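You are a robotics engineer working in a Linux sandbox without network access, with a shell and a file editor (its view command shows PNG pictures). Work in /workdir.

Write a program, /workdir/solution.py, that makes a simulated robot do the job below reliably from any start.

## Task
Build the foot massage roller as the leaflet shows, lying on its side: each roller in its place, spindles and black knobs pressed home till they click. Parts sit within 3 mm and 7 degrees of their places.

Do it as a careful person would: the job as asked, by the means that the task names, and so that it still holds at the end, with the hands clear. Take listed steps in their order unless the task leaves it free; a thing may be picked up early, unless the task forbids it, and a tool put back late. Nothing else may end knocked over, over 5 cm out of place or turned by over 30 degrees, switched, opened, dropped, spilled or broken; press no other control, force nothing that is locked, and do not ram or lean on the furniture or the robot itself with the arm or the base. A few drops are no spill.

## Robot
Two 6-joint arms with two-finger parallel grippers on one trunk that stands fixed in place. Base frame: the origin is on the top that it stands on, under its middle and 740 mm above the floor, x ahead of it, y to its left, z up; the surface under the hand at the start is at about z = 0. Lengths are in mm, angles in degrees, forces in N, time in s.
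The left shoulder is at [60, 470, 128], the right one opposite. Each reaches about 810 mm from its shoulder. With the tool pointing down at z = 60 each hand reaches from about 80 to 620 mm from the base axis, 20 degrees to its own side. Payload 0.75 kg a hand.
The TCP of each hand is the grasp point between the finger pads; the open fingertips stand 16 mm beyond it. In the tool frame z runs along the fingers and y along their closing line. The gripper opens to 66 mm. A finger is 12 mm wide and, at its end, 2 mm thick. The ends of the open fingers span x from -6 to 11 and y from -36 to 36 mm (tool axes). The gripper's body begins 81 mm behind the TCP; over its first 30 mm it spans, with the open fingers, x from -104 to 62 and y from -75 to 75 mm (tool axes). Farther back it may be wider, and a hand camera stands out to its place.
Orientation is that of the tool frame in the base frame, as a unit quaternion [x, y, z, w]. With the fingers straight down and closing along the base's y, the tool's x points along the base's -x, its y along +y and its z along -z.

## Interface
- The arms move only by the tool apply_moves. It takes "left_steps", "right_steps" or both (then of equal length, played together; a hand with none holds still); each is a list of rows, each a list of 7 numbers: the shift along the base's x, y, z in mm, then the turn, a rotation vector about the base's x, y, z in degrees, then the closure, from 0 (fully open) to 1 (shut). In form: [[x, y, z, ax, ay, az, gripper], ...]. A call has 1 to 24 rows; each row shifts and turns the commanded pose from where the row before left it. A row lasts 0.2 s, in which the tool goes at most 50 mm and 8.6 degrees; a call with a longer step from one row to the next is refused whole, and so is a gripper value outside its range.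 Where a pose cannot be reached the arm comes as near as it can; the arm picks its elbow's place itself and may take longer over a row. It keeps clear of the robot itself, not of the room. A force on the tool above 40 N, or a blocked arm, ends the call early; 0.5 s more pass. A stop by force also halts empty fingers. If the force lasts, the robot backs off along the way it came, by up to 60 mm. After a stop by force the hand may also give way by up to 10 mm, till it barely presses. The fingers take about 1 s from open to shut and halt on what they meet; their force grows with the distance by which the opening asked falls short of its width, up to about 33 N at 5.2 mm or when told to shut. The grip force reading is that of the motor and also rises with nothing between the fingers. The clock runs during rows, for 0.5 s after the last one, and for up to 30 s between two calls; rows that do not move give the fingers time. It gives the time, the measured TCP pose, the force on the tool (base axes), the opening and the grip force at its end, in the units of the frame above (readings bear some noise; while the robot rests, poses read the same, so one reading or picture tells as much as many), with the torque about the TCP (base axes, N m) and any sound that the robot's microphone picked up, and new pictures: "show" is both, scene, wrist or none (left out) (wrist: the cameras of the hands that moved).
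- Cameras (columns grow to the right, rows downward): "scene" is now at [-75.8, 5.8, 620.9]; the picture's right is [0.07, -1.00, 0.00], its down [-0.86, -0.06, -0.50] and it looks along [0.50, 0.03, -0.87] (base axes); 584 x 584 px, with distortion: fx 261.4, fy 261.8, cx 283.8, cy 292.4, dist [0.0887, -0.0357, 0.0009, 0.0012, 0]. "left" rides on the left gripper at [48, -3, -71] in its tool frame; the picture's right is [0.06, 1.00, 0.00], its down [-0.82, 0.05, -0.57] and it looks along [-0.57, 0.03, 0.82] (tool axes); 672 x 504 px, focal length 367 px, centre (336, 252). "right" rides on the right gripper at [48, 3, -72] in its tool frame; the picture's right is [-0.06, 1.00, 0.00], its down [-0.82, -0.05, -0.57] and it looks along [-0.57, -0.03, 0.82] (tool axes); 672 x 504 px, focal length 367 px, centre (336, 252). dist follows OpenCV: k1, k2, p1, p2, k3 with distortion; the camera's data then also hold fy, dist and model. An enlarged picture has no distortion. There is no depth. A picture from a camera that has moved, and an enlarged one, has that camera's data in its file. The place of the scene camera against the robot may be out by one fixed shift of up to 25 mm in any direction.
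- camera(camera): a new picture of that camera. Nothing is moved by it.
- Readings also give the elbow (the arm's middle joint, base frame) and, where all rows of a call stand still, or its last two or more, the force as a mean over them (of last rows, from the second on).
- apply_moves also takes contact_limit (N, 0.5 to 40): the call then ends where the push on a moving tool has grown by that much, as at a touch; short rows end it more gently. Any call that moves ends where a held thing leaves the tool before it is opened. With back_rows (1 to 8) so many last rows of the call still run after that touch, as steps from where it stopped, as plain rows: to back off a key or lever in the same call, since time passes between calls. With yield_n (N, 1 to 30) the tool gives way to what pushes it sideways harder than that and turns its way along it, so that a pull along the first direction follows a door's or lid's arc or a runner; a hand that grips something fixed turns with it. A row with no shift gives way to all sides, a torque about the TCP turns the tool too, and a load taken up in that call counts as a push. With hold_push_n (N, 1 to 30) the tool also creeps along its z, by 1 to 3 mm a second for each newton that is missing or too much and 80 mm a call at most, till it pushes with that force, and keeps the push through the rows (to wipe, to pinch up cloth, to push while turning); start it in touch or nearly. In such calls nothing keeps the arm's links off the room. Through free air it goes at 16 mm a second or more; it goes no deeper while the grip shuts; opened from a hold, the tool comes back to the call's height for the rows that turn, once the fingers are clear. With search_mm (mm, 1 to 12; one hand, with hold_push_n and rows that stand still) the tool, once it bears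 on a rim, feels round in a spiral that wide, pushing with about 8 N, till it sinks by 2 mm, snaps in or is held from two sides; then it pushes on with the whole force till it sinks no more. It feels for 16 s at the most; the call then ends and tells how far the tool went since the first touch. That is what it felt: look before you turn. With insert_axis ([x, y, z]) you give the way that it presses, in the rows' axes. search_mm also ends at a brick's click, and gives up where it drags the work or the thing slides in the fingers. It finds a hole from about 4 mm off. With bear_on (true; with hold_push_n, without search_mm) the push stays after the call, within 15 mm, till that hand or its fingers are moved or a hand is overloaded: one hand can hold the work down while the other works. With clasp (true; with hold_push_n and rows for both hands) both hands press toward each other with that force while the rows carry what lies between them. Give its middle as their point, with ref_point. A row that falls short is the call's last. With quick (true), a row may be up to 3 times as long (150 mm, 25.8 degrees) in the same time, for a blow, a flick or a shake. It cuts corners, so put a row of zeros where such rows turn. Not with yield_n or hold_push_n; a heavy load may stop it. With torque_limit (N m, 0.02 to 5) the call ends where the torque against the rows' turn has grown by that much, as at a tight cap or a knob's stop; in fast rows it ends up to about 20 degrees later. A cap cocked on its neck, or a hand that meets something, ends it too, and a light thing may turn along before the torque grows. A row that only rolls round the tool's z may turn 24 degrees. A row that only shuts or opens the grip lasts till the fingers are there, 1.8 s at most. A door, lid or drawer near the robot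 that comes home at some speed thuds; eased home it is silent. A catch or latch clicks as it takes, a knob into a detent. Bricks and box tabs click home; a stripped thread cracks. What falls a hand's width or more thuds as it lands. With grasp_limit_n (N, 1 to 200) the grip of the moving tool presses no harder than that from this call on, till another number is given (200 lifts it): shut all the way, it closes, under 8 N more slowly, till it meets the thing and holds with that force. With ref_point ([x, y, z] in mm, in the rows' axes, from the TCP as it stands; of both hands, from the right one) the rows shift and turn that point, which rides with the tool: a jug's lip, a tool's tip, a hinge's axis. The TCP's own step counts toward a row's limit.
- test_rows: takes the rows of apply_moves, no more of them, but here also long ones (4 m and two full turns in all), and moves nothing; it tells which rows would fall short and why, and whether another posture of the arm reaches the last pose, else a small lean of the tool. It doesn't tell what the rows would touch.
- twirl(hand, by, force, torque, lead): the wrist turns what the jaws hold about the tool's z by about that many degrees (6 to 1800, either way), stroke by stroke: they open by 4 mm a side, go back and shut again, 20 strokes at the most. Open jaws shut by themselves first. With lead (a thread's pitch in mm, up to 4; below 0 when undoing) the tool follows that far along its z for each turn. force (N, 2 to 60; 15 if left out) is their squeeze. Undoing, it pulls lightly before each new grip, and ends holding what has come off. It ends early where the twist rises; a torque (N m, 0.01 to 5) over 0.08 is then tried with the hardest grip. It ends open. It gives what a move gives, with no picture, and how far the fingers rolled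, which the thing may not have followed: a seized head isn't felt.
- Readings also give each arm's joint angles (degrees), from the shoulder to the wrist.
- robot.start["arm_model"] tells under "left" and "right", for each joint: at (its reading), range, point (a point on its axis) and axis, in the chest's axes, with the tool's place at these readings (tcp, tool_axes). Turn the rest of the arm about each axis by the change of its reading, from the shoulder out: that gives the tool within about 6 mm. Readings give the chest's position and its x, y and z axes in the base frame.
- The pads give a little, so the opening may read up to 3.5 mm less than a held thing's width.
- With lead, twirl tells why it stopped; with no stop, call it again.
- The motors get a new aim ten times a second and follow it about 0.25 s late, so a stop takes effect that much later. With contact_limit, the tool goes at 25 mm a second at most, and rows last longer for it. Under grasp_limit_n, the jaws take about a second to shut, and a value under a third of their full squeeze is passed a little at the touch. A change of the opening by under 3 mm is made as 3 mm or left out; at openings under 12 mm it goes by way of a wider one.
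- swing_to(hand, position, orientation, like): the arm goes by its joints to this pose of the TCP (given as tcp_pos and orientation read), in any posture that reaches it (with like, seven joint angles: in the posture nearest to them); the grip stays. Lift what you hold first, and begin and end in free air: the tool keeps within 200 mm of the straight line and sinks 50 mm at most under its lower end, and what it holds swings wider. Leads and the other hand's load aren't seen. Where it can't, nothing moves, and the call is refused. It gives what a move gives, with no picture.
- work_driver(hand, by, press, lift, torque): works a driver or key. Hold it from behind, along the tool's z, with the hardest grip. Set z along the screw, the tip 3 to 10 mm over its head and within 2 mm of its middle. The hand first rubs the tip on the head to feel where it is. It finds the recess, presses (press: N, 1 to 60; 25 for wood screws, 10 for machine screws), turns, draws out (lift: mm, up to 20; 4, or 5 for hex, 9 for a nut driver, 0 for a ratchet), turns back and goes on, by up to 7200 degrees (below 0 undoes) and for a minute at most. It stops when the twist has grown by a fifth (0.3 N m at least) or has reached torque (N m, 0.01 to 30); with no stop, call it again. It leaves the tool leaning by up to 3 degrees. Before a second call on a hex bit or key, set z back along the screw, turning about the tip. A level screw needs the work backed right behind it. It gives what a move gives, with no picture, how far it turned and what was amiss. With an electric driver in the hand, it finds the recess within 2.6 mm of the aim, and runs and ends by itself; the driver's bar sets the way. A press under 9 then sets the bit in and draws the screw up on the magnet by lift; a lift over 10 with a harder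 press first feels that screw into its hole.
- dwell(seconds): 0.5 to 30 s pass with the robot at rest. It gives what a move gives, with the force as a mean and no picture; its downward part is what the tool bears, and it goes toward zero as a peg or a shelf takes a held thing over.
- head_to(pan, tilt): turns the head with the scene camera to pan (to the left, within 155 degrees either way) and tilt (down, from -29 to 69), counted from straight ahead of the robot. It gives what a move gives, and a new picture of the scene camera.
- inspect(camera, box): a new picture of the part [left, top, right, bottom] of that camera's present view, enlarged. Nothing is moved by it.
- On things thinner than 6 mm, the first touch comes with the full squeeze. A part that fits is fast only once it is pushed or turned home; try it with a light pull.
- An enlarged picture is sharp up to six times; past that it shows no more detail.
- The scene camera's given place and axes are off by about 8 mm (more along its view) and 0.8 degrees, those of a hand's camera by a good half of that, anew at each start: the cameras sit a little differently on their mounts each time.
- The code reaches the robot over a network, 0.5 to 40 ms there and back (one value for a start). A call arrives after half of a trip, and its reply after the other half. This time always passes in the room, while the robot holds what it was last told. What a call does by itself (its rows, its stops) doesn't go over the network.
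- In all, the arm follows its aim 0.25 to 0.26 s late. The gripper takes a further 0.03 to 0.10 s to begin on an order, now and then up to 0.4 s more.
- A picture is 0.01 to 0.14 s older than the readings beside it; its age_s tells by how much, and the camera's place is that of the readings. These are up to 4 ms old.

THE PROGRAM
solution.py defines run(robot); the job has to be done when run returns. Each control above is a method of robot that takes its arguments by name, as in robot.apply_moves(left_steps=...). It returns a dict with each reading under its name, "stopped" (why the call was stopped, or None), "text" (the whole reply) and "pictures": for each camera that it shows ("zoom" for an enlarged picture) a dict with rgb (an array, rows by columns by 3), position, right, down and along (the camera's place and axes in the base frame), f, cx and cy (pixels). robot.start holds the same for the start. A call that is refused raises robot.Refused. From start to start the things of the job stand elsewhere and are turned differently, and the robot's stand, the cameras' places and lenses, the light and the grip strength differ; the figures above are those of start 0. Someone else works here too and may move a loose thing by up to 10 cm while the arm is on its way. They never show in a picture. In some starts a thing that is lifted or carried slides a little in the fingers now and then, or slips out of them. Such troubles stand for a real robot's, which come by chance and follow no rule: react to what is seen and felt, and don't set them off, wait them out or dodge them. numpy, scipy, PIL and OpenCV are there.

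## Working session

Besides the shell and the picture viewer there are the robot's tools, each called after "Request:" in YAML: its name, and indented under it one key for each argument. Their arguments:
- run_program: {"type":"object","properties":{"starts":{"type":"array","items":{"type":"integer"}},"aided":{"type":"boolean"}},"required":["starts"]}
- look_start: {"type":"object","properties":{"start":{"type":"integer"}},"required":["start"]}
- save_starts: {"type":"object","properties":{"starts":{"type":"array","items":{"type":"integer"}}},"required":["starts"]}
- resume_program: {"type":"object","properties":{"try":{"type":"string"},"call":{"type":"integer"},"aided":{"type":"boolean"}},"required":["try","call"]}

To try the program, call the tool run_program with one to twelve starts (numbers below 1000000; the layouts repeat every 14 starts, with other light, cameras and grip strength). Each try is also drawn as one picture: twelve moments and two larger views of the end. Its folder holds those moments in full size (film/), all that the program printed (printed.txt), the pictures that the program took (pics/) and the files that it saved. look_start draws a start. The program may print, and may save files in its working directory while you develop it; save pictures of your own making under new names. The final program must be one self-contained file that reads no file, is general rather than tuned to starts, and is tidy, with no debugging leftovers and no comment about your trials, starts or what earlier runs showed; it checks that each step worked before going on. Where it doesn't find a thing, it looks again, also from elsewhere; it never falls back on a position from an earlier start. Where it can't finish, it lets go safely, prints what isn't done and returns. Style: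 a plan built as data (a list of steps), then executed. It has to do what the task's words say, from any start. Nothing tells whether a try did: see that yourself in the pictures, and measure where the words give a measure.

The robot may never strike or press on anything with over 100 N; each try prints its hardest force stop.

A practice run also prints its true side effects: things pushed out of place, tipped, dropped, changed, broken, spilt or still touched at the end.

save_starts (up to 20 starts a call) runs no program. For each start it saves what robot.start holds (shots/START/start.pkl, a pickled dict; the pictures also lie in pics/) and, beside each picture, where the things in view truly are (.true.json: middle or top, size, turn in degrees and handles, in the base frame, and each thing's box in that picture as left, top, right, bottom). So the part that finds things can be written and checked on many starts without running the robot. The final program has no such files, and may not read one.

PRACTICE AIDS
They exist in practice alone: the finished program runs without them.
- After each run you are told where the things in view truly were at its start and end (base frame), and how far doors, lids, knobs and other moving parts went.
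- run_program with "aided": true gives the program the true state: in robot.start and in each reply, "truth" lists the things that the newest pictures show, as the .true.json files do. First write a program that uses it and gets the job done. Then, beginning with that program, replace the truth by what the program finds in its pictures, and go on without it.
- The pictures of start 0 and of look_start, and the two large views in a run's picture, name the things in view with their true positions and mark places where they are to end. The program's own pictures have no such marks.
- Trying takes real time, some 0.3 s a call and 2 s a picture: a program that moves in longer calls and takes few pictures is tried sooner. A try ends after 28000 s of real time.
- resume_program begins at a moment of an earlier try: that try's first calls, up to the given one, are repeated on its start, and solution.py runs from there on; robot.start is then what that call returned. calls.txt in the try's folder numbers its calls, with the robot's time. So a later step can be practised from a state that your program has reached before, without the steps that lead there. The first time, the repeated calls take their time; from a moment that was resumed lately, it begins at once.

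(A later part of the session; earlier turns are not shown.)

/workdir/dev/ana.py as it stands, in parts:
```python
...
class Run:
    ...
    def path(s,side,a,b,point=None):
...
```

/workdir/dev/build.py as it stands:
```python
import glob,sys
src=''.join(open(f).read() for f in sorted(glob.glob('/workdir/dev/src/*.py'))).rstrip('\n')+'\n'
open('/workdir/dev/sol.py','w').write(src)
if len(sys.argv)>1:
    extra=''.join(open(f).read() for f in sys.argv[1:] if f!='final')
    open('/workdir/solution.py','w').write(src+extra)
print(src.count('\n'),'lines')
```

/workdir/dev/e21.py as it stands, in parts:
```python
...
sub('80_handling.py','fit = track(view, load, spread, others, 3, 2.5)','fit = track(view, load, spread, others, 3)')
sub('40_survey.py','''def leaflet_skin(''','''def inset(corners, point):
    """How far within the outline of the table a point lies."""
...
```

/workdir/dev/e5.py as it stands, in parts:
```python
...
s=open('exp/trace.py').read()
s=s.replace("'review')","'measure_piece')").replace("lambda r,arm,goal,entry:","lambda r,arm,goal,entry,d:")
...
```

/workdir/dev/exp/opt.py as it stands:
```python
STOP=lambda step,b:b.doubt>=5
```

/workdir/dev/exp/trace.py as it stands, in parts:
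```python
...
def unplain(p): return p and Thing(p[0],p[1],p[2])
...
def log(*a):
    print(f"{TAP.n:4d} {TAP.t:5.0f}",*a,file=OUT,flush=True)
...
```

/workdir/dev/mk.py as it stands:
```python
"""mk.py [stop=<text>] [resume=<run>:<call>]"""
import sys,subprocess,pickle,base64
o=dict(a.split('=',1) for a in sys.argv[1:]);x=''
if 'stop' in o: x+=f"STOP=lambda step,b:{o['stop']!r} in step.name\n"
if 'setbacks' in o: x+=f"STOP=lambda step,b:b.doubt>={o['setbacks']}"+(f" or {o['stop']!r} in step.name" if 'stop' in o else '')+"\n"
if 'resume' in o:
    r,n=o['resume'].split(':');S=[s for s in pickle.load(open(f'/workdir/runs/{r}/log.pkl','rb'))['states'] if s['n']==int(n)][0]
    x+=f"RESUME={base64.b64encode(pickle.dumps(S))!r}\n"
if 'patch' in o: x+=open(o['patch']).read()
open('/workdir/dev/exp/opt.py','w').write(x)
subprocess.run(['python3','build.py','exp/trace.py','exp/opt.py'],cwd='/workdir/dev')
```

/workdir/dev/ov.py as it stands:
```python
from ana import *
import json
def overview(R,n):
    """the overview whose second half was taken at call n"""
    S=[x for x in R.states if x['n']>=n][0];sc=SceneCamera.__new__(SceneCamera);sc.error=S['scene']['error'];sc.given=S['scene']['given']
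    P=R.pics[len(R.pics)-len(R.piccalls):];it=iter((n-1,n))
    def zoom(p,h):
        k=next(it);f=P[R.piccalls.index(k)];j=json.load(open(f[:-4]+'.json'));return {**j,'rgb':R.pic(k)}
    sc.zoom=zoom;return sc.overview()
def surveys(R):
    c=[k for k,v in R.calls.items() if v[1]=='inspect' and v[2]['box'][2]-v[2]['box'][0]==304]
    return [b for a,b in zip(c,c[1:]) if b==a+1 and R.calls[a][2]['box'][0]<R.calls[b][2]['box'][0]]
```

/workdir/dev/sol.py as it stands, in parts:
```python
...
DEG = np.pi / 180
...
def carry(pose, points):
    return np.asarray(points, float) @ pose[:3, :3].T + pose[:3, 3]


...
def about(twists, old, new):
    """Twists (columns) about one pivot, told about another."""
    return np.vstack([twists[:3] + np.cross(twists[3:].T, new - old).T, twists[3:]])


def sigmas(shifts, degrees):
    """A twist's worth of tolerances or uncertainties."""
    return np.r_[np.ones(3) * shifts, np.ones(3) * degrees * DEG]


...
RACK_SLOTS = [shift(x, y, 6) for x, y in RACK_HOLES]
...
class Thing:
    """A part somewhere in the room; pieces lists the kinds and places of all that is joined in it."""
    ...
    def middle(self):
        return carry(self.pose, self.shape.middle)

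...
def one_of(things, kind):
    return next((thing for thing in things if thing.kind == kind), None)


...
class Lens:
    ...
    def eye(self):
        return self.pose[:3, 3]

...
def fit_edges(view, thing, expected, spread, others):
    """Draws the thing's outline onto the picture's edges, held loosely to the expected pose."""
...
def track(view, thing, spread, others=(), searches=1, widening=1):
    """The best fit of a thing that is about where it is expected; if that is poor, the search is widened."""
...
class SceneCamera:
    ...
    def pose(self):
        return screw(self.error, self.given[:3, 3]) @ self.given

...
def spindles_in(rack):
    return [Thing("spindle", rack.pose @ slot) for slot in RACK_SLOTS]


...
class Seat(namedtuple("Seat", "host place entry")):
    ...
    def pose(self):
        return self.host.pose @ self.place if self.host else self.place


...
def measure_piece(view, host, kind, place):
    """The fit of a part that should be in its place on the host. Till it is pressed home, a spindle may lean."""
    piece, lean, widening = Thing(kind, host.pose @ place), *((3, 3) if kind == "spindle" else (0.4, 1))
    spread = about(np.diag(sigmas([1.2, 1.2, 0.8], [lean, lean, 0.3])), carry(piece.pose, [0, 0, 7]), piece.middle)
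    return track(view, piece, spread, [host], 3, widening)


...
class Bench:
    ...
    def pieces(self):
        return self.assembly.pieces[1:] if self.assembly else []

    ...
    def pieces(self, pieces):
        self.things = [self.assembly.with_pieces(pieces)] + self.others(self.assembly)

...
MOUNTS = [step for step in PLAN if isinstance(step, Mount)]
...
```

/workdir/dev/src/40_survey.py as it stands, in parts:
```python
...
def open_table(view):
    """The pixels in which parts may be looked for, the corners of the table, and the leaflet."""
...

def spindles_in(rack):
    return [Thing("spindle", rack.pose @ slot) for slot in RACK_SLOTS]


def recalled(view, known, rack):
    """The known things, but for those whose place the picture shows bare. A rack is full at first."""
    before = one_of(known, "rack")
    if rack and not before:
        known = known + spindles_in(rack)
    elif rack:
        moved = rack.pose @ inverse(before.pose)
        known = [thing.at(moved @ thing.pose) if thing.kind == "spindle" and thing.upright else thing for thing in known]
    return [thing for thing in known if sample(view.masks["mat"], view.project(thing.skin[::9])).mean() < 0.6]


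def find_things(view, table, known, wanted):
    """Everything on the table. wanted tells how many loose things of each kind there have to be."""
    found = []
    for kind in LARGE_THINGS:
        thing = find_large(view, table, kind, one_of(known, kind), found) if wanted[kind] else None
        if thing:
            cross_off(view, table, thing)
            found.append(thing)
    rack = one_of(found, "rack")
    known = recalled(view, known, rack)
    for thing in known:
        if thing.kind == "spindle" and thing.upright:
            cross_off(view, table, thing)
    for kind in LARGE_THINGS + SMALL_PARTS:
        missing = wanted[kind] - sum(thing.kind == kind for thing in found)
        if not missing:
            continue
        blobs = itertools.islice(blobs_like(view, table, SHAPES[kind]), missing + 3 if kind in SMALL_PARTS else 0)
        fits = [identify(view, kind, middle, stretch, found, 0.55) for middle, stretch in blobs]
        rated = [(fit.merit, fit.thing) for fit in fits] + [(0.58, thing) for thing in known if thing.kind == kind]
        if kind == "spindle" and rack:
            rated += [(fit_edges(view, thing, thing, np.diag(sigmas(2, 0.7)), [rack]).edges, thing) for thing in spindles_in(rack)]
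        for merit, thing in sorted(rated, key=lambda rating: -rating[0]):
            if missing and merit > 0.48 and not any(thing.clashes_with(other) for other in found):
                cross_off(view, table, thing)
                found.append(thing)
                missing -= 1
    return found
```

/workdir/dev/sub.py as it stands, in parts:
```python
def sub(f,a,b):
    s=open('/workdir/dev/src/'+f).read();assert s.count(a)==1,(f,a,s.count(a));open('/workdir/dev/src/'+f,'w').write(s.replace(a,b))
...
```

```bash
cd /workdir/dev; grep -n "def measure_piece" -A22 src/*.py | cut -d- -f3- ; nproc; ls ../runs | grep -c . ; cat > t44.py <<'E'
from ov import *
import glob,os
from multiprocessing import Pool
def one(d):
    out=[]
    try:
        R=Run(d);N=surveys(R)
        for n in N[:9]:
            Ss=[x for x in R.states if x['n']>=n]
            if not Ss or Ss[0]['n']>n+3: continue
            S=Ss[0];v=overview(R,n);T=[unplain(t) for t in S['things']];rack=one_of(T,'rack')
            for t in spindles_in(rack):
                occ=any(u.kind=='spindle' and np.linalg.norm(u.middle-t.middle)<10 for u in T)
                f=fit_edges(v,t,t,np.diag(sigmas(2,.7)),[rack])
                sp=about(np.eye(6)[:,3:5]*3*DEG,carry(t.pose,[0,0,20]),t.middle);sp=np.c_[np.diag(sigmas(1,.1)),sp]
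                g=track(v,t,sp,[rack])
                out.append((d,n,occ,round(f.edges,2),round(f.colour,2),round(g.edges,2),round(g.colour,2),round(np.degrees(np.arccos(min(1,g.thing.pose[2,2]))),1)))
    except Exception as e: print(d,e)
    return out
D=sorted(os.path.basename(p) for p in glob.glob('../runs/04[023]_*'))
D=[d for d in D if os.path.exists(f'../runs/{d}/log.pkl')]
with Pool(4) as p: O=sum(p.map(one,D),[])
A=np.array([o[2:] for o in O],float)
for occ in (0,1):
    print(occ,(A[:,0]==occ).sum(),np.percentile(A[A[:,0]==occ][:,1:],[0,1,10,50,90,99,100],axis=0).T.round(2).tolist())
for o in O:
    if (not o[2] and max(o[3],o[5])>.5) or (o[2] and o[3]<.55): print([x if isinstance(x,(str,bool,int)) else float(x) for x in o])
E
timeout 560 python3 t44.py | head -70
```

```text
src/80_handling.py:74:def measure_piece(view, host, kind, place):
    """The fit of a part that should be in its place on the host. Till it is pressed home, a spindle may lean."""
    piece, lean, widening = Thing(kind, host.pose @ place), *((3, 3) if kind == "spindle" else (0.4, 1))
    spread = about(np.diag(sigmas([1.2, 1.2, 0.8], [lean, lean, 0.3])), carry(piece.pose, [0, 0, 7]), piece.middle)
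    return track(view, piece, spread, [host], 3, widening)


def measure_host(view, host, others):
    """Where the hand's camera sees the thing that is worked on."""
    fit = track(view, host, np.diag(sigmas([2.5, 2.5, 1.2], [0.3, 0.3, 0.8])), others, 2)
    if (fit.merit < 0.42 and fit.match < 0.7) or np.linalg.norm(fit.thing.middle - host.middle) > 12:
        raise Setback(f"the {host.kind} is not where it was")
    return fit.thing


def viewpoint(arm, terrain, hand, host, marks):
    """A pose near that one from which the hand's camera sees the marks past the fingers and their load."""
    lens, skin = arm.lens(), moving_skin(arm.gap, arm.load)
    targets = np.vstack([mark + [0, 0, 1] + ring(8, 0, 5)[0] for mark in marks])

    def cost(offset):
        pose = shift(*offset) @ hand
        if arm.leeway(pose) < -1 or terrain.overlap(carry(pose, skin), 12) > -6:
2
114
0 216 [[0.05, 0.06, 0.07, 0.09, 0.2, 0.76, 0.8], [-0.06, -0.04, 0.08, 0.11, 0.15, 0.71, 0.72], [0.01, 0.03, 0.06, 0.09, 0.29, 0.77, 0.8], [0.01, 0.05, 0.08, 0.11, 0.32, 0.71, 0.72], [0.0, 0.1, 0.1, 0.4, 8.35, 18.59, 18.8]]
1 936 [[0.6, 0.63, 0.69, 0.8, 0.86, 0.89, 0.91], [0.55, 0.62, 0.67, 0.74, 0.79, 0.86, 0.88], [0.46, 0.6, 0.69, 0.8, 0.86, 0.89, 0.91], [0.55, 0.63, 0.68, 0.74, 0.79, 0.86, 0.88], [0.0, 0.0, 0.1, 0.3, 1.1, 2.82, 6.1]]
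['043_start75', 86, False, 0.76, 0.71, 0.76, 0.71, 0.3]
['043_start75', 110, False, 0.76, 0.69, 0.75, 0.69, 0.2]
['043_start75', 112, False, 0.76, 0.71, 0.77, 0.72, 0.2]
['043_start75', 149, False, 0.8, 0.72, 0.8, 0.72, 0.2]
['043_start75', 170, False, 0.8, 0.68, 0.79, 0.68, 0.3]
['043_start75', 215, False, 0.75, 0.7, 0.74, 0.69, 0.3]
['043_start75', 234, False, 0.72, 0.71, 0.72, 0.71, 0.3]
['043_start78', 76, False, 0.76, 0.67, 0.76, 0.67, 0.1]
```

```bash
cd /workdir/dev; cat sub.py; cat > e22.py <<'E'
from sub import *
sub('40_survey.py','''def recalled(view, known, rack):''','''def spindle_in(view, rack, slot):
    """The spindle that the picture shows in that place of the rack, if any; it may lean."""
    straight = Thing("spindle", rack.pose @ slot)
    if fit_edges(view, straight, straight, np.diag(sigmas(2, 0.7)), [rack]).edges > 0.48:
        return straight
    fit = measure_piece(view, rack, "spindle", slot)
    return fit.thing if fit.merit > 0.55 else None


def recalled(view, known, rack):''')
sub('40_survey.py','''def spindles_in(rack):
    return [Thing("spindle", rack.pose @ slot) for slot in RACK_SLOTS]


''','')
sub('40_survey.py','''known = known + spindles_in(rack)''','''known = known + [Thing("spindle", rack.pose @ slot) for slot in RACK_SLOTS]''')
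sub('40_survey.py','''    known = recalled(view, known, rack)
    for thing in known:
''','''    if rack and wanted["spindle"]:
        found += filter(None, [spindle_in(view, rack, slot) for slot in RACK_SLOTS])
    known = recalled(view, known, rack)
    for thing in found + known:
''')
sub('40_survey.py','''        if not missing:
''','''        if missing <= 0:
''')
sub('40_survey.py','''        if kind == "spindle" and rack:
            rated += [(fit_edges(view, thing, thing, np.diag(sigmas(2, 0.7)), [rack]).edges, thing) for thing in spindles_in(rack)]
''','')
E
python3 e22.py; grep -n "spindles_in" src/*.py; python3 build.py; cat > t45.py <<'E'
from ov import *
import time
for d in ('043_start75','043_start78'):
  R=Run(d);N=surveys(R)
  for n in N[2:12:2]+N[-1:]:
    P=[x for x in R.states if x['n']<n][-1];S=[x for x in R.states if x['n']>=n]
    if not S: continue
    S=S[0];v=overview(R,n);table,c,l=open_table(v);known=[unplain(t) for t in P['things']];T=[unplain(t) for t in S['things']]
    ck=one_of(T,'dark cheek');known=[ck]+[t for t in known if t.kind!='dark cheek']
    wanted=Counter([s.kind for s in MOUNTS]+['dark cheek','rack'])-Counter(k for k,_ in ck.pieces[1:]);t0=time.time()
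    F=find_things(v,table,known,wanted)
    print(d,n,len(F),sum(wanted.values()),round(time.time()-t0,1),[(*t.middle.round()[:2].astype(int).tolist(),int(np.degrees(np.arccos(min(1,t.pose[2,2]))))) for t in F if t.kind=='spindle'])
E
python3 t45.py
```

```text
def sub(f,a,b):
    s=open('/workdir/dev/src/'+f).read();assert s.count(a)==1,(f,a,s.count(a));open('/workdir/dev/src/'+f,'w').write(s.replace(a,b))
def between(f,a,b,new):
    s=open('/workdir/dev/src/'+f).read();i=s.index(a);j=s.index(b,i) if b else len(s);open('/workdir/dev/src/'+f,'w').write(s[:i]+new+s[j:])
2098 lines
043_start75 86 22 22 3.4 [(296, 179, 0), (308, 221, 0), (320, 263, 0), (331, 306, 0)]
043_start75 112 22 22 0.6 [(296, 179, 0), (308, 221, 0), (319, 263, 0), (331, 306, 0)]
043_start75 170 21 21 1.2 [(296, 178, 0), (308, 221, 0), (319, 263, 0)]
043_start75 234 20 20 1.5 [(308, 221, 0), (320, 263, 0)]
043_start75 278 19 19 3.1 [(277, 89, 2)]
043_start75 308 19 19 1.7 [(277, 89, 2)]
043_start78 76 22 22 3.3 [(284, 182, 0), (304, 221, 0), (324, 261, 0), (344, 300, 0)]
043_start78 104 22 22 0.8 [(284, 182, 0), (304, 221, 0), (324, 261, 0), (344, 300, 0)]
043_start78 155 21 21 1.1 [(284, 182, 0), (303, 221, 0), (323, 261, 0)]
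043_start78 229 20 20 1.7 [(283, 182, 0), (302, 222, 0)]
043_start78 282 19 19 1.6 [(302, 222, 0)]
```

```bash
cd /workdir/dev; python3 mk.py setbacks=5
```

```text
2098 lines
```

Request:
run_program:
  starts: [84,85,86,87,88,89,90,91,92,93,94,95]

```text
start 84: the program ran to its end; ended at 1411 s after 970 calls; force stops 1, the hardest at 40 N; side effects: none; picture: runs/044_start84/film.png
truly, at the start (base frame, mm): dark cheek middle [242.0, 9.0, 8.0], turned -96.0 degrees; pale cheek middle [130.0, 3.0, 7.0], turned -86.0 degrees; ball roller middle [153.0, 160.0, 18.0], turned -69.0 degrees; ribbed roller middle [81.0, 200.0, 18.0], turned -96.0 degrees; ball roller middle [183.0, 381.0, 18.0], turned -92.0 degrees; ribbed roller middle [235.0, -130.0, 18.0], turned -108.0 degrees; studded roller middle [55.0, 262.0, 18.0], turned -114.0 degrees; ribbed roller middle [248.0, 189.0, 18.0], turned -68.0 degrees; spool roller middle [99.0, -160.0, 27.0], turned -112.0 degrees; spool roller middle [127.0, -300.0, 27.0], turned -117.0 degrees; studded roller middle [-15.0, -129.0, 18.0], turned -88.0 degrees; ball roller middle [251.0, -198.0, 18.0], turned -98.0 degrees; studded roller middle [183.0, -234.0, 18.0], turned -85.0 degrees; wooden spindle middle [349.0, 325.0, 78.0], turned -94.0 degrees; end knob middle [352.0, -104.0, 10.0], turned -111.0 degrees; wooden spindle middle [346.0, 281.0, 78.0], turned -94.0 degrees
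truly, at the end (base frame, mm): dark cheek middle [237.0, 9.0, 8.0], turned -94.0 degrees; pale cheek middle [237.0, 8.0, 131.0], turned -94.0 degrees; ball roller middle [245.0, 84.0, 34.0], turned -55.0 degrees; ribbed roller middle [245.0, 83.0, 70.0], turned -26.0 degrees; ball roller middle [245.0, 84.0, 106.0], turned 65.0 degrees; ribbed roller middle [247.0, 33.0, 106.0], turned -137.0 degrees; studded roller middle [247.0, 34.0, 70.0], turned -36.0 degrees; ribbed roller middle [247.0, 34.0, 34.0], turned -133.0 degrees; spool roller middle [244.0, -17.0, 97.0], turned -174.0 degrees; spool roller middle [243.0, -17.0, 43.0], turned -85.0 degrees; studded roller middle [236.0, -66.0, 106.0], turned -110.0 degrees; ball roller middle [235.0, -65.0, 70.0], turned -82.0 degrees; studded roller middle [235.0, -66.0, 34.0], turned -57.0 degrees; wooden spindle middle [235.0, -66.0, 76.0], turned -99.0 degrees; end knob middle [247.0, 33.0, 148.0], turned -138.0 degrees; end knob middle [245.0, 84.0, 148.0], turned -82.0 degrees
the pale cheek: the left arm was stopped: stopped in row 2 (left hand): the force on the tool passed its limit at 40 N (the readings are from after the stop); the commanded pose is now the measured one
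The foot massage roller is built.

start 85: the program ran to its end; ended at 1362 s after 961 calls; force stops 0; side effects: none; picture: runs/044_start85/film.png
truly, at the start (base frame, mm): dark cheek middle [234.0, -5.0, 8.0], turned -96.0 degrees; pale cheek middle [97.0, 17.0, 7.0], turned -93.0 degrees; ball roller middle [110.0, 186.0, 18.0], turned -108.0 degrees; ribbed roller middle [207.0, 135.0, 18.0], turned -69.0 degrees; ball roller middle [122.0, 342.0, 18.0], turned -106.0 degrees; ribbed roller middle [232.0, -159.0, 18.0], turned -125.0 degrees; studded roller middle [133.0, 274.0, 18.0], turned -88.0 degrees; ribbed roller middle [209.0, 206.0, 18.0], turned -101.0 degrees; spool roller middle [96.0, -164.0, 27.0], turned -81.0 degrees; spool roller middle [17.0, -277.0, 27.0], turned -117.0 degrees; studded roller middle [10.0, -111.0, 18.0], turned -114.0 degrees; ball roller middle [190.0, -235.0, 18.0], turned -101.0 degrees; studded roller middle [181.0, -322.0, 18.0], turned -88.0 degrees; wooden spindle middle [299.0, 300.0, 78.0], turned -80.0 degrees; end knob middle [368.0, -61.0, 10.0], turned -115.0 degrees; wooden spindle middle [306.0, 257.0, 78.0], turned -80.0 degrees
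truly, at the end (base frame, mm): dark cheek middle [231.0, -5.0, 8.0], turned -98.0 degrees; pale cheek middle [230.0, -4.0, 131.0], turned -99.0 degrees; ball roller middle [246.0, 69.0, 34.0], turned -74.0 degrees; ribbed roller middle [246.0, 69.0, 70.0], turned -47.0 degrees; ball roller middle [245.0, 68.0, 106.0], turned -12.0 degrees; ribbed roller middle [243.0, 19.0, 106.0], turned 174.0 degrees; studded roller middle [243.0, 18.0, 70.0], turned -141.0 degrees; ribbed roller middle [243.0, 18.0, 34.0], turned -162.0 degrees; spool roller middle [235.0, -31.0, 43.0], turned -153.0 degrees; spool roller middle [235.0, -31.0, 97.0], turned 146.0 degrees; studded roller middle [224.0, -80.0, 106.0], turned -173.0 degrees; ball roller middle [224.0, -79.0, 70.0], turned -75.0 degrees; studded roller middle [223.0, -80.0, 34.0], turned -46.0 degrees; wooden spindle middle [223.0, -80.0, 76.0], turned -89.0 degrees; end knob middle [245.0, 69.0, 148.0], turned -168.0 degrees; wooden spindle middle [235.0, -31.0, 76.0], turned -68.0 degrees
The foot massage roller is built.

start 86: the program ran to its end; ended at 1364 s after 945 calls; force stops 0; side effects: none; picture: runs/044_start86/film.png
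truly, at the start (base frame, mm): dark cheek middle [198.0, 13.0, 8.0], turned -83.0 degrees; pale cheek middle [107.0, 42.0, 7.0], turned -86.0 degrees; ball roller middle [279.0, 299.0, 18.0], turned -83.0 degrees; ribbed roller middle [113.0, 208.0, 18.0], turned -92.0 degrees; ball roller middle [22.0, 303.0, 18.0], turned -117.0 degrees; ribbed roller middle [221.0, -154.0, 18.0], turned -80.0 degrees; studded roller middle [170.0, 279.0, 18.0], turned -100.0 degrees; ribbed roller middle [212.0, 157.0, 18.0], turned -67.0 degrees; spool roller middle [156.0, -137.0, 27.0], turned -83.0 degrees; spool roller middle [130.0, -323.0, 27.0], turned -114.0 degrees; studded roller middle [73.0, -242.0, 18.0], turned -89.0 degrees; ball roller middle [239.0, -224.0, 18.0], turned -72.0 degrees; studded roller middle [227.0, -342.0, 18.0], turned -82.0 degrees; wooden spindle middle [361.0, 348.0, 78.0], turned -92.0 degrees; end knob middle [339.0, -48.0, 10.0], turned -86.0 degrees; wooden spindle middle [360.0, 304.0, 78.0], turned -92.0 degrees
truly, at the end (base frame, mm): dark cheek middle [199.0, 5.0, 8.0], turned -83.0 degrees; pale cheek middle [199.0, 4.0, 131.0], turned -83.0 degrees; ball roller middle [193.0, 79.0, 34.0], turned -115.0 degrees; ribbed roller middle [193.0, 79.0, 70.0], turned -45.0 degrees; ribbed roller middle [204.0, 31.0, 106.0], turned -111.0 degrees; studded roller middle [204.0, 30.0, 70.0], turned -98.0 degrees; ribbed roller middle [204.0, 30.0, 34.0], turned -168.0 degrees; spool roller middle [211.0, -20.0, 43.0], turned -98.0 degrees; spool roller middle [210.0, -18.0, 97.0], turned -78.0 degrees; studded roller middle [211.0, -70.0, 106.0], turned -153.0 degrees; ball roller middle [211.0, -69.0, 70.0], turned -39.0 degrees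; studded roller middle [212.0, -70.0, 34.0], turned -21.0 degrees; wooden spindle middle [212.0, -69.0, 76.0], turned -122.0 degrees; end knob middle [193.0, 79.0, 148.0], turned -93.0 degrees; end knob middle [204.0, 30.0, 148.0], turned -101.0 degrees; end knob middle [210.0, -19.0, 148.0], turned 49.0 degrees
The foot massage roller is built.

start 87: the program ran to its end; ended at 1345 s after 983 calls; force stops 0; side effects: none; picture: runs/044_start87/film.png
truly, at the start (base frame, mm): dark cheek middle [234.0, 12.0, 8.0], turned -101.0 degrees; pale cheek middle [107.0, -9.0, 7.0], turned -90.0 degrees; ball roller middle [187.0, 201.0, 18.0], turned -66.0 degrees; ribbed roller middle [85.0, 186.0, 18.0], turned -112.0 degrees; ball roller middle [231.0, 357.0, 18.0], turned -76.0 degrees; ribbed roller middle [185.0, -156.0, 18.0], turned -82.0 degrees; studded roller middle [187.0, 280.0, 18.0], turned -112.0 degrees; ribbed roller middle [264.0, 161.0, 18.0], turned -69.0 degrees; spool roller middle [69.0, -153.0, 27.0], turned -62.0 degrees; spool roller middle [41.0, -253.0, 27.0], turned -57.0 degrees; studded roller middle [147.0, -235.0, 18.0], turned -97.0 degrees; ball roller middle [244.0, -216.0, 18.0], turned -75.0 degrees; studded roller middle [201.0, -299.0, 18.0], turned -93.0 degrees; wooden spindle middle [338.0, 345.0, 78.0], turned -92.0 degrees; end knob middle [327.0, -132.0, 10.0], turned -96.0 degrees; wooden spindle middle [337.0, 301.0, 78.0], turned -92.0 degrees
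truly, at the end (base frame, mm): dark cheek middle [234.0, 11.0, 8.0], turned -101.0 degrees; pale cheek middle [234.0, 11.0, 131.0], turned -101.0 degrees; ball roller middle [253.0, 84.0, 34.0], turned -53.0 degrees; ribbed roller middle [253.0, 84.0, 70.0], turned -71.0 degrees; ball roller middle [253.0, 84.0, 106.0], turned -168.0 degrees; ribbed roller middle [247.0, 33.0, 106.0], turned -133.0 degrees; studded roller middle [247.0, 34.0, 70.0], turned -173.0 degrees; ribbed roller middle [247.0, 34.0, 34.0], turned 127.0 degrees; spool roller middle [238.0, -15.0, 43.0], turned -118.0 degrees; spool roller middle [237.0, -15.0, 97.0], turned -133.0 degrees; studded roller middle [224.0, -63.0, 34.0], turned -62.0 degrees; ball roller middle [224.0, -63.0, 70.0], turned -61.0 degrees; studded roller middle [223.0, -64.0, 106.0], turned -97.0 degrees; wooden spindle middle [223.0, -63.0, 76.0], turned -109.0 degrees; end knob middle [248.0, 34.0, 148.0], turned -132.0 degrees; end knob middle [252.0, 84.0, 148.0], turned -160.0 degrees
spindle 2: the spindle is no longer where it was
spindle 1: the spindle is no longer where it was
The foot massage roller is built.

start 88: the program ran to its end; ended at 453 s after 229 calls; force stops 0; side effects: none; picture: runs/044_start88/film.png
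truly, at the start (base frame, mm): dark cheek middle [124.0, 24.0, 8.0], turned 92.0 degrees; pale cheek middle [292.0, -45.0, 7.0], turned 90.0 degrees; ball roller middle [170.0, -227.0, 18.0], turned 66.0 degrees; ribbed roller middle [191.0, -50.0, 18.0], turned 82.0 degrees; ball roller middle [170.0, -301.0, 18.0], turned 121.0 degrees; ribbed roller middle [200.0, 80.0, 18.0], turned 68.0 degrees; studded roller middle [256.0, -254.0, 18.0], turned 87.0 degrees; ribbed roller middle [148.0, -126.0, 18.0], turned 96.0 degrees; spool roller middle [276.0, 178.0, 27.0], turned 116.0 degrees; spool roller middle [198.0, 361.0, 27.0], turned 75.0 degrees; studded roller middle [340.0, 234.0, 18.0], turned 92.0 degrees; ball roller middle [172.0, 183.0, 18.0], turned 84.0 degrees; studded roller middle [100.0, 326.0, 18.0], turned 87.0 degrees; wooden spindle middle [76.0, -274.0, 78.0], turned 104.0 degrees; end knob middle [19.0, 177.0, 10.0], turned 86.0 degrees; wooden spindle middle [65.0, -231.0, 78.0], turned 104.0 degrees
truly, at the end (base frame, mm): dark cheek middle [265.0, 4.0, 8.0], turned 76.0 degrees; pale cheek middle [284.0, -181.0, 7.0], turned -22.0 degrees; ball roller middle [170.0, -227.0, 18.0], turned 66.0 degrees; ribbed roller middle [284.0, -305.0, 18.0], turned 42.0 degrees; ball roller middle [170.0, -301.0, 18.0], turned 121.0 degrees; ribbed roller middle [200.0, 80.0, 18.0], turned 68.0 degrees; studded roller middle [256.0, -254.0, 18.0], turned 87.0 degrees; ribbed roller middle [148.0, -126.0, 18.0], turned 96.0 degrees; spool roller middle [276.0, 178.0, 27.0], turned 116.0 degrees; spool roller middle [198.0, 361.0, 27.0], turned 75.0 degrees; studded roller middle [340.0, 234.0, 18.0], turned 92.0 degrees; ball roller middle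 [172.0, 183.0, 18.0], turned 84.0 degrees; studded roller middle [100.0, 326.0, 18.0], turned 87.0 degrees; wooden spindle middle [281.0, 72.0, 77.0], turned 42.0 degrees; end knob middle [19.0, 177.0, 10.0], turned 86.0 degrees; wooden spindle middle [65.0, -232.0, 78.0], turned 103.0 degrees
spindle 4: the spindle is no longer where it was
spindle 4: the spindle is no longer where it was
spindle 4: the spindle is no longer where it was
spindle 4: the spindle is no longer where it was
spindle 4: the spindle is no longer where it was
halted

start 89: the program ran to its end; ended at 1429 s after 1037 calls; force stops 0; side effects: none; picture: runs/044_start89/film.png
truly, at the start (base frame, mm): dark cheek middle [225.0, -6.0, 8.0], turned -79.0 degrees; pale cheek middle [102.0, -75.0, 7.0], turned -87.0 degrees; ball roller middle [196.0, 312.0, 18.0], turned -117.0 degrees; ribbed roller middle [43.0, 124.0, 18.0], turned -71.0 degrees; ball roller middle [194.0, 214.0, 18.0], turned -95.0 degrees; ribbed roller middle [194.0, -163.0, 18.0], turned -81.0 degrees; studded roller middle [21.0, 246.0, 18.0], turned -104.0 degrees; ribbed roller middle [126.0, 188.0, 18.0], turned -75.0 degrees; spool roller middle [29.0, -111.0, 27.0], turned -79.0 degrees; spool roller middle [222.0, -355.0, 27.0], turned -114.0 degrees; studded roller middle [57.0, -229.0, 18.0], turned -99.0 degrees; ball roller middle [187.0, -238.0, 18.0], turned -80.0 degrees; studded roller middle [206.0, -296.0, 18.0], turned -72.0 degrees; wooden spindle middle [330.0, 307.0, 78.0], turned -105.0 degrees; end knob middle [253.0, -191.0, 10.0], turned -76.0 degrees; wooden spindle middle [318.0, 265.0, 78.0], turned -105.0 degrees
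truly, at the end (base frame, mm): dark cheek middle [221.0, -4.0, 8.0], turned -84.0 degrees; pale cheek middle [221.0, -3.0, 131.0], turned -84.0 degrees; ribbed roller middle [226.0, 23.0, 106.0], turned 8.0 degrees; ball roller middle [216.0, 72.0, 34.0], turned -89.0 degrees; ribbed roller middle [217.0, 71.0, 70.0], turned -123.0 degrees; studded roller middle [232.0, -78.0, 106.0], turned -36.0 degrees; ribbed roller middle [227.0, 22.0, 34.0], turned -173.0 degrees; spool roller middle [232.0, -27.0, 97.0], turned -150.0 degrees; spool roller middle [232.0, -27.0, 43.0], turned -64.0 degrees; studded roller middle [227.0, 22.0, 70.0], turned -155.0 degrees; ball roller middle [233.0, -78.0, 70.0], turned -51.0 degrees; studded roller middle [233.0, -79.0, 34.0], turned -76.0 degrees; end knob middle [217.0, 71.0, 148.0], turned -100.0 degrees; wooden spindle middle [232.0, -28.0, 76.0], turned -92.0 degrees; end knob middle [233.0, -78.0, 148.0], turned -49.0 degrees; end knob middle [227.0, 22.0, 148.0], turned -117.0 degrees
the ribbed roller of layer 1 on spindle 2: the ribbed roller is no longer where it was
The foot massage roller is built.

start 90: the program ran to its end; ended at 1047 s after 729 calls; force stops 0; side effects: none; picture: runs/044_start90/film.png
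truly, at the start (base frame, mm): dark cheek middle [268.0, 44.0, 8.0], turned -94.0 degrees; pale cheek middle [161.0, 43.0, 7.0], turned -102.0 degrees; ball roller middle [217.0, 285.0, 18.0], turned -105.0 degrees; ribbed roller middle [66.0, 182.0, 18.0], turned -115.0 degrees; ball roller middle [23.0, 298.0, 18.0], turned -107.0 degrees; ribbed roller middle [235.0, -138.0, 18.0], turned -108.0 degrees; studded roller middle [138.0, 263.0, 18.0], turned -63.0 degrees; ribbed roller middle [180.0, 200.0, 18.0], turned -97.0 degrees; spool roller middle [8.0, -95.0, 27.0], turned -64.0 degrees; spool roller middle [156.0, -309.0, 27.0], turned -106.0 degrees; studded roller middle [126.0, -106.0, 18.0], turned -61.0 degrees; ball roller middle [205.0, -202.0, 18.0], turned -92.0 degrees; studded roller middle [105.0, -231.0, 18.0], turned -53.0 degrees; wooden spindle middle [322.0, 372.0, 78.0], turned -103.0 degrees; end knob middle [311.0, -87.0, 10.0], turned -96.0 degrees; wooden spindle middle [312.0, 329.0, 78.0], turned -103.0 degrees
truly, at the end (base frame, mm): dark cheek middle [264.0, 44.0, 8.0], turned -96.0 degrees; pale cheek middle [161.0, 43.0, 7.0], turned -102.0 degrees; ball roller middle [275.0, 118.0, 34.0], turned 173.0 degrees; ribbed roller middle [275.0, 119.0, 70.0], turned -69.0 degrees; ball roller middle [275.0, 118.0, 106.0], turned -4.0 degrees; ribbed roller middle [275.0, 68.0, 34.0], turned -174.0 degrees; studded roller middle [274.0, 68.0, 70.0], turned -105.0 degrees; ribbed roller middle [226.0, 71.0, 16.0], turned -171.0 degrees; spool roller middle [269.0, 19.0, 97.0], turned -92.0 degrees; spool roller middle [269.0, 19.0, 43.0], turned 137.0 degrees; studded roller middle [260.0, -31.0, 34.0], turned -79.0 degrees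; ball roller middle [260.0, -31.0, 70.0], turned -65.0 degrees; studded roller middle [105.0, -231.0, 18.0], turned -53.0 degrees; wooden spindle middle [260.0, -31.0, 76.0], turned -106.0 degrees; end knob middle [311.0, -87.0, 10.0], turned -96.0 degrees; wooden spindle middle [270.0, 19.0, 76.0], turned -125.0 degrees
the ribbed roller of layer 1 on spindle 2: the ribbed roller slipped out of the fingers
the ribbed roller of layer 3 on spindle 2: no way is found to move the part
the ribbed roller of layer 3 on spindle 2: no way is found to move the part
the ribbed roller of layer 3 on spindle 2: no way is found to move the part
the ribbed roller of layer 3 on spindle 2: no way is found to move the part
the ribbed roller of layer 3 on spindle 2: no way is found to move the part
halted

start 91: the program ran to its end; ended at 1384 s after 979 calls; force stops 0; side effects: none; picture: runs/044_start91/film.png
truly, at the start (base frame, mm): dark cheek middle [209.0, -1.0, 8.0], turned -81.0 degrees; pale cheek middle [101.0, 18.0, 7.0], turned -91.0 degrees; ball roller middle [205.0, 254.0, 18.0], turned -116.0 degrees; ribbed roller middle [64.0, 176.0, 18.0], turned -95.0 degrees; ball roller middle [30.0, 260.0, 18.0], turned -122.0 degrees; ribbed roller middle [126.0, -155.0, 18.0], turned -88.0 degrees; studded roller middle [166.0, 328.0, 18.0], turned -107.0 degrees; ribbed roller middle [211.0, 171.0, 18.0], turned -75.0 degrees; spool roller middle [27.0, -100.0, 27.0], turned -102.0 degrees; spool roller middle [-2.0, -276.0, 27.0], turned -124.0 degrees; studded roller middle [52.0, -192.0, 18.0], turned -96.0 degrees; ball roller middle [224.0, -216.0, 18.0], turned -106.0 degrees; studded roller middle [353.0, -258.0, 18.0], turned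 -65.0 degrees; wooden spindle middle [343.0, 213.0, 78.0], turned -107.0 degrees; end knob middle [304.0, -37.0, 10.0], turned -82.0 degrees; wooden spindle middle [330.0, 171.0, 78.0], turned -107.0 degrees
truly, at the end (base frame, mm): dark cheek middle [207.0, -1.0, 8.0], turned -83.0 degrees; pale cheek middle [207.0, -1.0, 131.0], turned -83.0 degrees; ball roller middle [201.0, 74.0, 34.0], turned -122.0 degrees; ribbed roller middle [201.0, 74.0, 70.0], turned -66.0 degrees; ribbed roller middle [212.0, 25.0, 106.0], turned -161.0 degrees; studded roller middle [212.0, 25.0, 70.0], turned -86.0 degrees; ribbed roller middle [213.0, 26.0, 34.0], turned -76.0 degrees; spool roller middle [219.0, -24.0, 43.0], turned -150.0 degrees; spool roller middle [220.0, -25.0, 97.0], turned 143.0 degrees; studded roller middle [221.0, -74.0, 106.0], turned -149.0 degrees; ball roller middle [220.0, -74.0, 70.0], turned -71.0 degrees; studded roller middle [220.0, -75.0, 34.0], turned -45.0 degrees; wooden spindle middle [221.0, -75.0, 76.0], turned -113.0 degrees; end knob middle [221.0, -75.0, 148.0], turned -103.0 degrees; end knob middle [213.0, 25.0, 148.0], turned -72.0 degrees; wooden spindle middle [219.0, -24.0, 76.0], turned -99.0 degrees
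The foot massage roller is built.

start 92: the program ran to its end; ended at 1331 s after 941 calls; force stops 0; side effects: none; picture: runs/044_start92/film.png
truly, at the start (base frame, mm): dark cheek middle [268.0, 9.0, 8.0], turned -85.0 degrees; pale cheek middle [120.0, 44.0, 7.0], turned -84.0 degrees; ball roller middle [190.0, 253.0, 18.0], turned -98.0 degrees; ribbed roller middle [125.0, 189.0, 18.0], turned -97.0 degrees; ball roller middle [124.0, 348.0, 18.0], turned -73.0 degrees; ribbed roller middle [205.0, -148.0, 18.0], turned -113.0 degrees; studded roller middle [85.0, 280.0, 18.0], turned -81.0 degrees; ribbed roller middle [194.0, 188.0, 18.0], turned -105.0 degrees; spool roller middle [96.0, -119.0, 27.0], turned -69.0 degrees; spool roller middle [121.0, -337.0, 27.0], turned -59.0 degrees; studded roller middle [26.0, -198.0, 18.0], turned -101.0 degrees; ball roller middle [184.0, -235.0, 18.0], turned -86.0 degrees; studded roller middle [215.0, -317.0, 18.0], turned -66.0 degrees; wooden spindle middle [342.0, 302.0, 78.0], turned -117.0 degrees; end knob middle [202.0, -48.0, 10.0], turned -67.0 degrees; wooden spindle middle [322.0, 263.0, 78.0], turned -117.0 degrees
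truly, at the end (base frame, mm): dark cheek middle [268.0, 3.0, 8.0], turned -85.0 degrees; pale cheek middle [268.0, 3.0, 131.0], turned -85.0 degrees; ball roller middle [264.0, 79.0, 34.0], turned -117.0 degrees; ribbed roller middle [265.0, 79.0, 70.0], turned 21.0 degrees; ball roller middle [265.0, 79.0, 106.0], turned 20.0 degrees; ribbed roller middle [274.0, 30.0, 106.0], turned -162.0 degrees; studded roller middle [274.0, 30.0, 70.0], turned 27.0 degrees; ribbed roller middle [274.0, 29.0, 34.0], turned -174.0 degrees; spool roller middle [279.0, -20.0, 43.0], turned -121.0 degrees; spool roller middle [279.0, -20.0, 97.0], turned -155.0 degrees; studded roller middle [278.0, -71.0, 106.0], turned -155.0 degrees; ball roller middle [279.0, -71.0, 70.0], turned -62.0 degrees; studded roller middle [279.0, -70.0, 34.0], turned 6.0 degrees; end knob middle [274.0, 29.0, 148.0], turned -133.0 degrees; end knob middle [265.0, 78.0, 148.0], turned -125.0 degrees; end knob middle [279.0, -21.0, 148.0], turned -159.0 degrees
The foot massage roller is built.

start 93: the program ran to its end; ended at 1373 s after 972 calls; force stops 0; side effects: none; picture: runs/044_start93/film.png
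truly, at the start (base frame, mm): dark cheek middle [228.0, 16.0, 8.0], turned -85.0 degrees; pale cheek middle [102.0, -19.0, 7.0], turned -93.0 degrees; ball roller middle [225.0, 256.0, 18.0], turned -118.0 degrees; ribbed roller middle [131.0, 204.0, 18.0], turned -86.0 degrees; ball roller middle [35.0, 324.0, 18.0], turned -81.0 degrees; ribbed roller middle [250.0, -160.0, 18.0], turned -98.0 degrees; studded roller middle [23.0, 197.0, 18.0], turned -105.0 degrees; ribbed roller middle [99.0, 125.0, 18.0], turned -125.0 degrees; spool roller middle [72.0, -163.0, 27.0], turned -76.0 degrees; spool roller middle [52.0, -271.0, 27.0], turned -124.0 degrees; studded roller middle [134.0, -194.0, 18.0], turned -114.0 degrees; ball roller middle [249.0, -231.0, 18.0], turned -86.0 degrees; studded roller middle [148.0, -336.0, 18.0], turned -114.0 degrees; wooden spindle middle [329.0, 299.0, 78.0], turned -94.0 degrees; end knob middle [333.0, -34.0, 10.0], turned -80.0 degrees; wooden spindle middle [326.0, 255.0, 78.0], turned -94.0 degrees
truly, at the end (base frame, mm): dark cheek middle [226.0, 14.0, 8.0], turned -86.0 degrees; pale cheek middle [226.0, 15.0, 131.0], turned -86.0 degrees; ball roller middle [225.0, 90.0, 34.0], turned -143.0 degrees; ribbed roller middle [233.0, 40.0, 34.0], turned -3.0 degrees; ribbed roller middle [232.0, 41.0, 106.0], turned -137.0 degrees; studded roller middle [234.0, -60.0, 106.0], turned -39.0 degrees; ribbed roller middle [224.0, 89.0, 70.0], turned -94.0 degrees; spool roller middle [236.0, -9.0, 97.0], turned -146.0 degrees; spool roller middle [236.0, -9.0, 43.0], turned 174.0 degrees; studded roller middle [235.0, -60.0, 34.0], turned -115.0 degrees; ball roller middle [235.0, -60.0, 70.0], turned -45.0 degrees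; studded roller middle [233.0, 40.0, 70.0], turned 170.0 degrees; wooden spindle middle [234.0, -60.0, 76.0], turned -97.0 degrees; end knob middle [234.0, -60.0, 148.0], turned -114.0 degrees; end knob middle [236.0, -10.0, 148.0], turned -93.0 degrees; wooden spindle middle [236.0, -10.0, 76.0], turned -78.0 degrees
The foot massage roller is built.

start 94: the program ran to its end; ended at 1375 s after 975 calls; force stops 0; side effects: none; picture: runs/044_start94/film.png
truly, at the start (base frame, mm): dark cheek middle [214.0, 143.0, 8.0], turned -122.0 degrees; pale cheek middle [89.0, 149.0, 7.0], turned -88.0 degrees; ball roller middle [199.0, 380.0, 18.0], turned -72.0 degrees; ribbed roller middle [131.0, 289.0, 18.0], turned -90.0 degrees; ball roller middle [227.0, 466.0, 18.0], turned -76.0 degrees; ribbed roller middle [191.0, -44.0, 18.0], turned -69.0 degrees; studded roller middle [64.0, 301.0, 18.0], turned -66.0 degrees; ribbed roller middle [216.0, 291.0, 18.0], turned -67.0 degrees; spool roller middle [97.0, -11.0, 27.0], turned -96.0 degrees; spool roller middle [90.0, -225.0, 27.0], turned -55.0 degrees; studded roller middle [24.0, -102.0, 18.0], turned -112.0 degrees; ball roller middle [219.0, -120.0, 18.0], turned -71.0 degrees; studded roller middle [107.0, -92.0, 18.0], turned -125.0 degrees; wooden spindle middle [361.0, 454.0, 78.0], turned -90.0 degrees; end knob middle [345.0, 71.0, 10.0], turned -109.0 degrees; wooden spindle middle [361.0, 410.0, 78.0], turned -90.0 degrees
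truly, at the end (base frame, mm): dark cheek middle [207.0, 147.0, 8.0], turned -119.0 degrees; pale cheek middle [206.0, 147.0, 131.0], turned -119.0 degrees; ribbed roller middle [246.0, 210.0, 70.0], turned -113.0 degrees; ball roller middle [174.0, 79.0, 70.0], turned 139.0 degrees; studded roller middle [226.0, 164.0, 70.0], turned 35.0 degrees; ribbed roller middle [226.0, 164.0, 34.0], turned -118.0 degrees; spool roller middle [202.0, 121.0, 97.0], turned -153.0 degrees; spool roller middle [202.0, 121.0, 43.0], turned -79.0 degrees; ball roller middle [247.0, 211.0, 34.0], turned -94.0 degrees; studded roller middle [173.0, 80.0, 34.0], turned -167.0 degrees; end knob middle [247.0, 210.0, 148.0], turned -114.0 degrees; end knob middle [227.0, 164.0, 148.0], turned -144.0 degrees; end knob middle [173.0, 80.0, 148.0], turned -74.0 degrees; end knob middle [202.0, 121.0, 148.0], turned -79.0 degrees; spindle rack middle [360.0, 389.0, 20.0], turned -90.0 degrees
The foot massage roller is built.

start 95: the program ran to its end; ended at 1411 s after 966 calls; force stops 0; side effects: none; picture: runs/044_start95/film.png
truly, at the start (base frame, mm): dark cheek middle [186.0, -20.0, 8.0], turned -103.0 degrees; pale cheek middle [90.0, -25.0, 7.0], turned -90.0 degrees; ball roller middle [201.0, 245.0, 18.0], turned -75.0 degrees; ribbed roller middle [90.0, 162.0, 18.0], turned -95.0 degrees; ball roller middle [31.0, 291.0, 18.0], turned -117.0 degrees; ribbed roller middle [288.0, -88.0, 18.0], turned -91.0 degrees; studded roller middle [122.0, 242.0, 18.0], turned -125.0 degrees; ribbed roller middle [212.0, 142.0, 18.0], turned -81.0 degrees; spool roller middle [17.0, -95.0, 27.0], turned -84.0 degrees; spool roller middle [18.0, -313.0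, 27.0], turned -81.0 degrees; studded roller middle [-7.0, -198.0, 18.0], turned -115.0 degrees; ball roller middle [243.0, -259.0, 18.0], turned -63.0 degrees; studded roller middle [122.0, -301.0, 18.0], turned -74.0 degrees; wooden spindle middle [298.0, 210.0, 78.0], turned -73.0 degrees; end knob middle [386.0, -148.0, 10.0], turned -90.0 degrees; wooden spindle middle [310.0, 168.0, 78.0], turned -73.0 degrees
truly, at the end (base frame, mm): dark cheek middle [186.0, -18.0, 8.0], turned -102.0 degrees; pale cheek middle [187.0, -19.0, 131.0], turned -102.0 degrees; ball roller middle [205.0, 54.0, 34.0], turned -89.0 degrees; ribbed roller middle [199.0, 4.0, 106.0], turned -45.0 degrees; ball roller middle [204.0, 54.0, 106.0], turned -29.0 degrees; ribbed roller middle [199.0, 4.0, 34.0], turned -98.0 degrees; studded roller middle [200.0, 4.0, 70.0], turned -90.0 degrees; ribbed roller middle [205.0, 54.0, 70.0], turned -92.0 degrees; spool roller middle [189.0, -45.0, 43.0], turned -104.0 degrees; spool roller middle [190.0, -45.0, 97.0], turned -127.0 degrees; studded roller middle [175.0, -93.0, 106.0], turned -176.0 degrees; ball roller middle [173.0, -92.0, 70.0], turned -44.0 degrees; studded roller middle [174.0, -92.0, 34.0], turned -110.0 degrees; end knob middle [205.0, 54.0, 148.0], turned -92.0 degrees; wooden spindle middle [189.0, -45.0, 76.0], turned -104.0 degrees; end knob middle [174.0, -93.0, 148.0], turned -44.0 degrees
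The foot massage roller is built.
```

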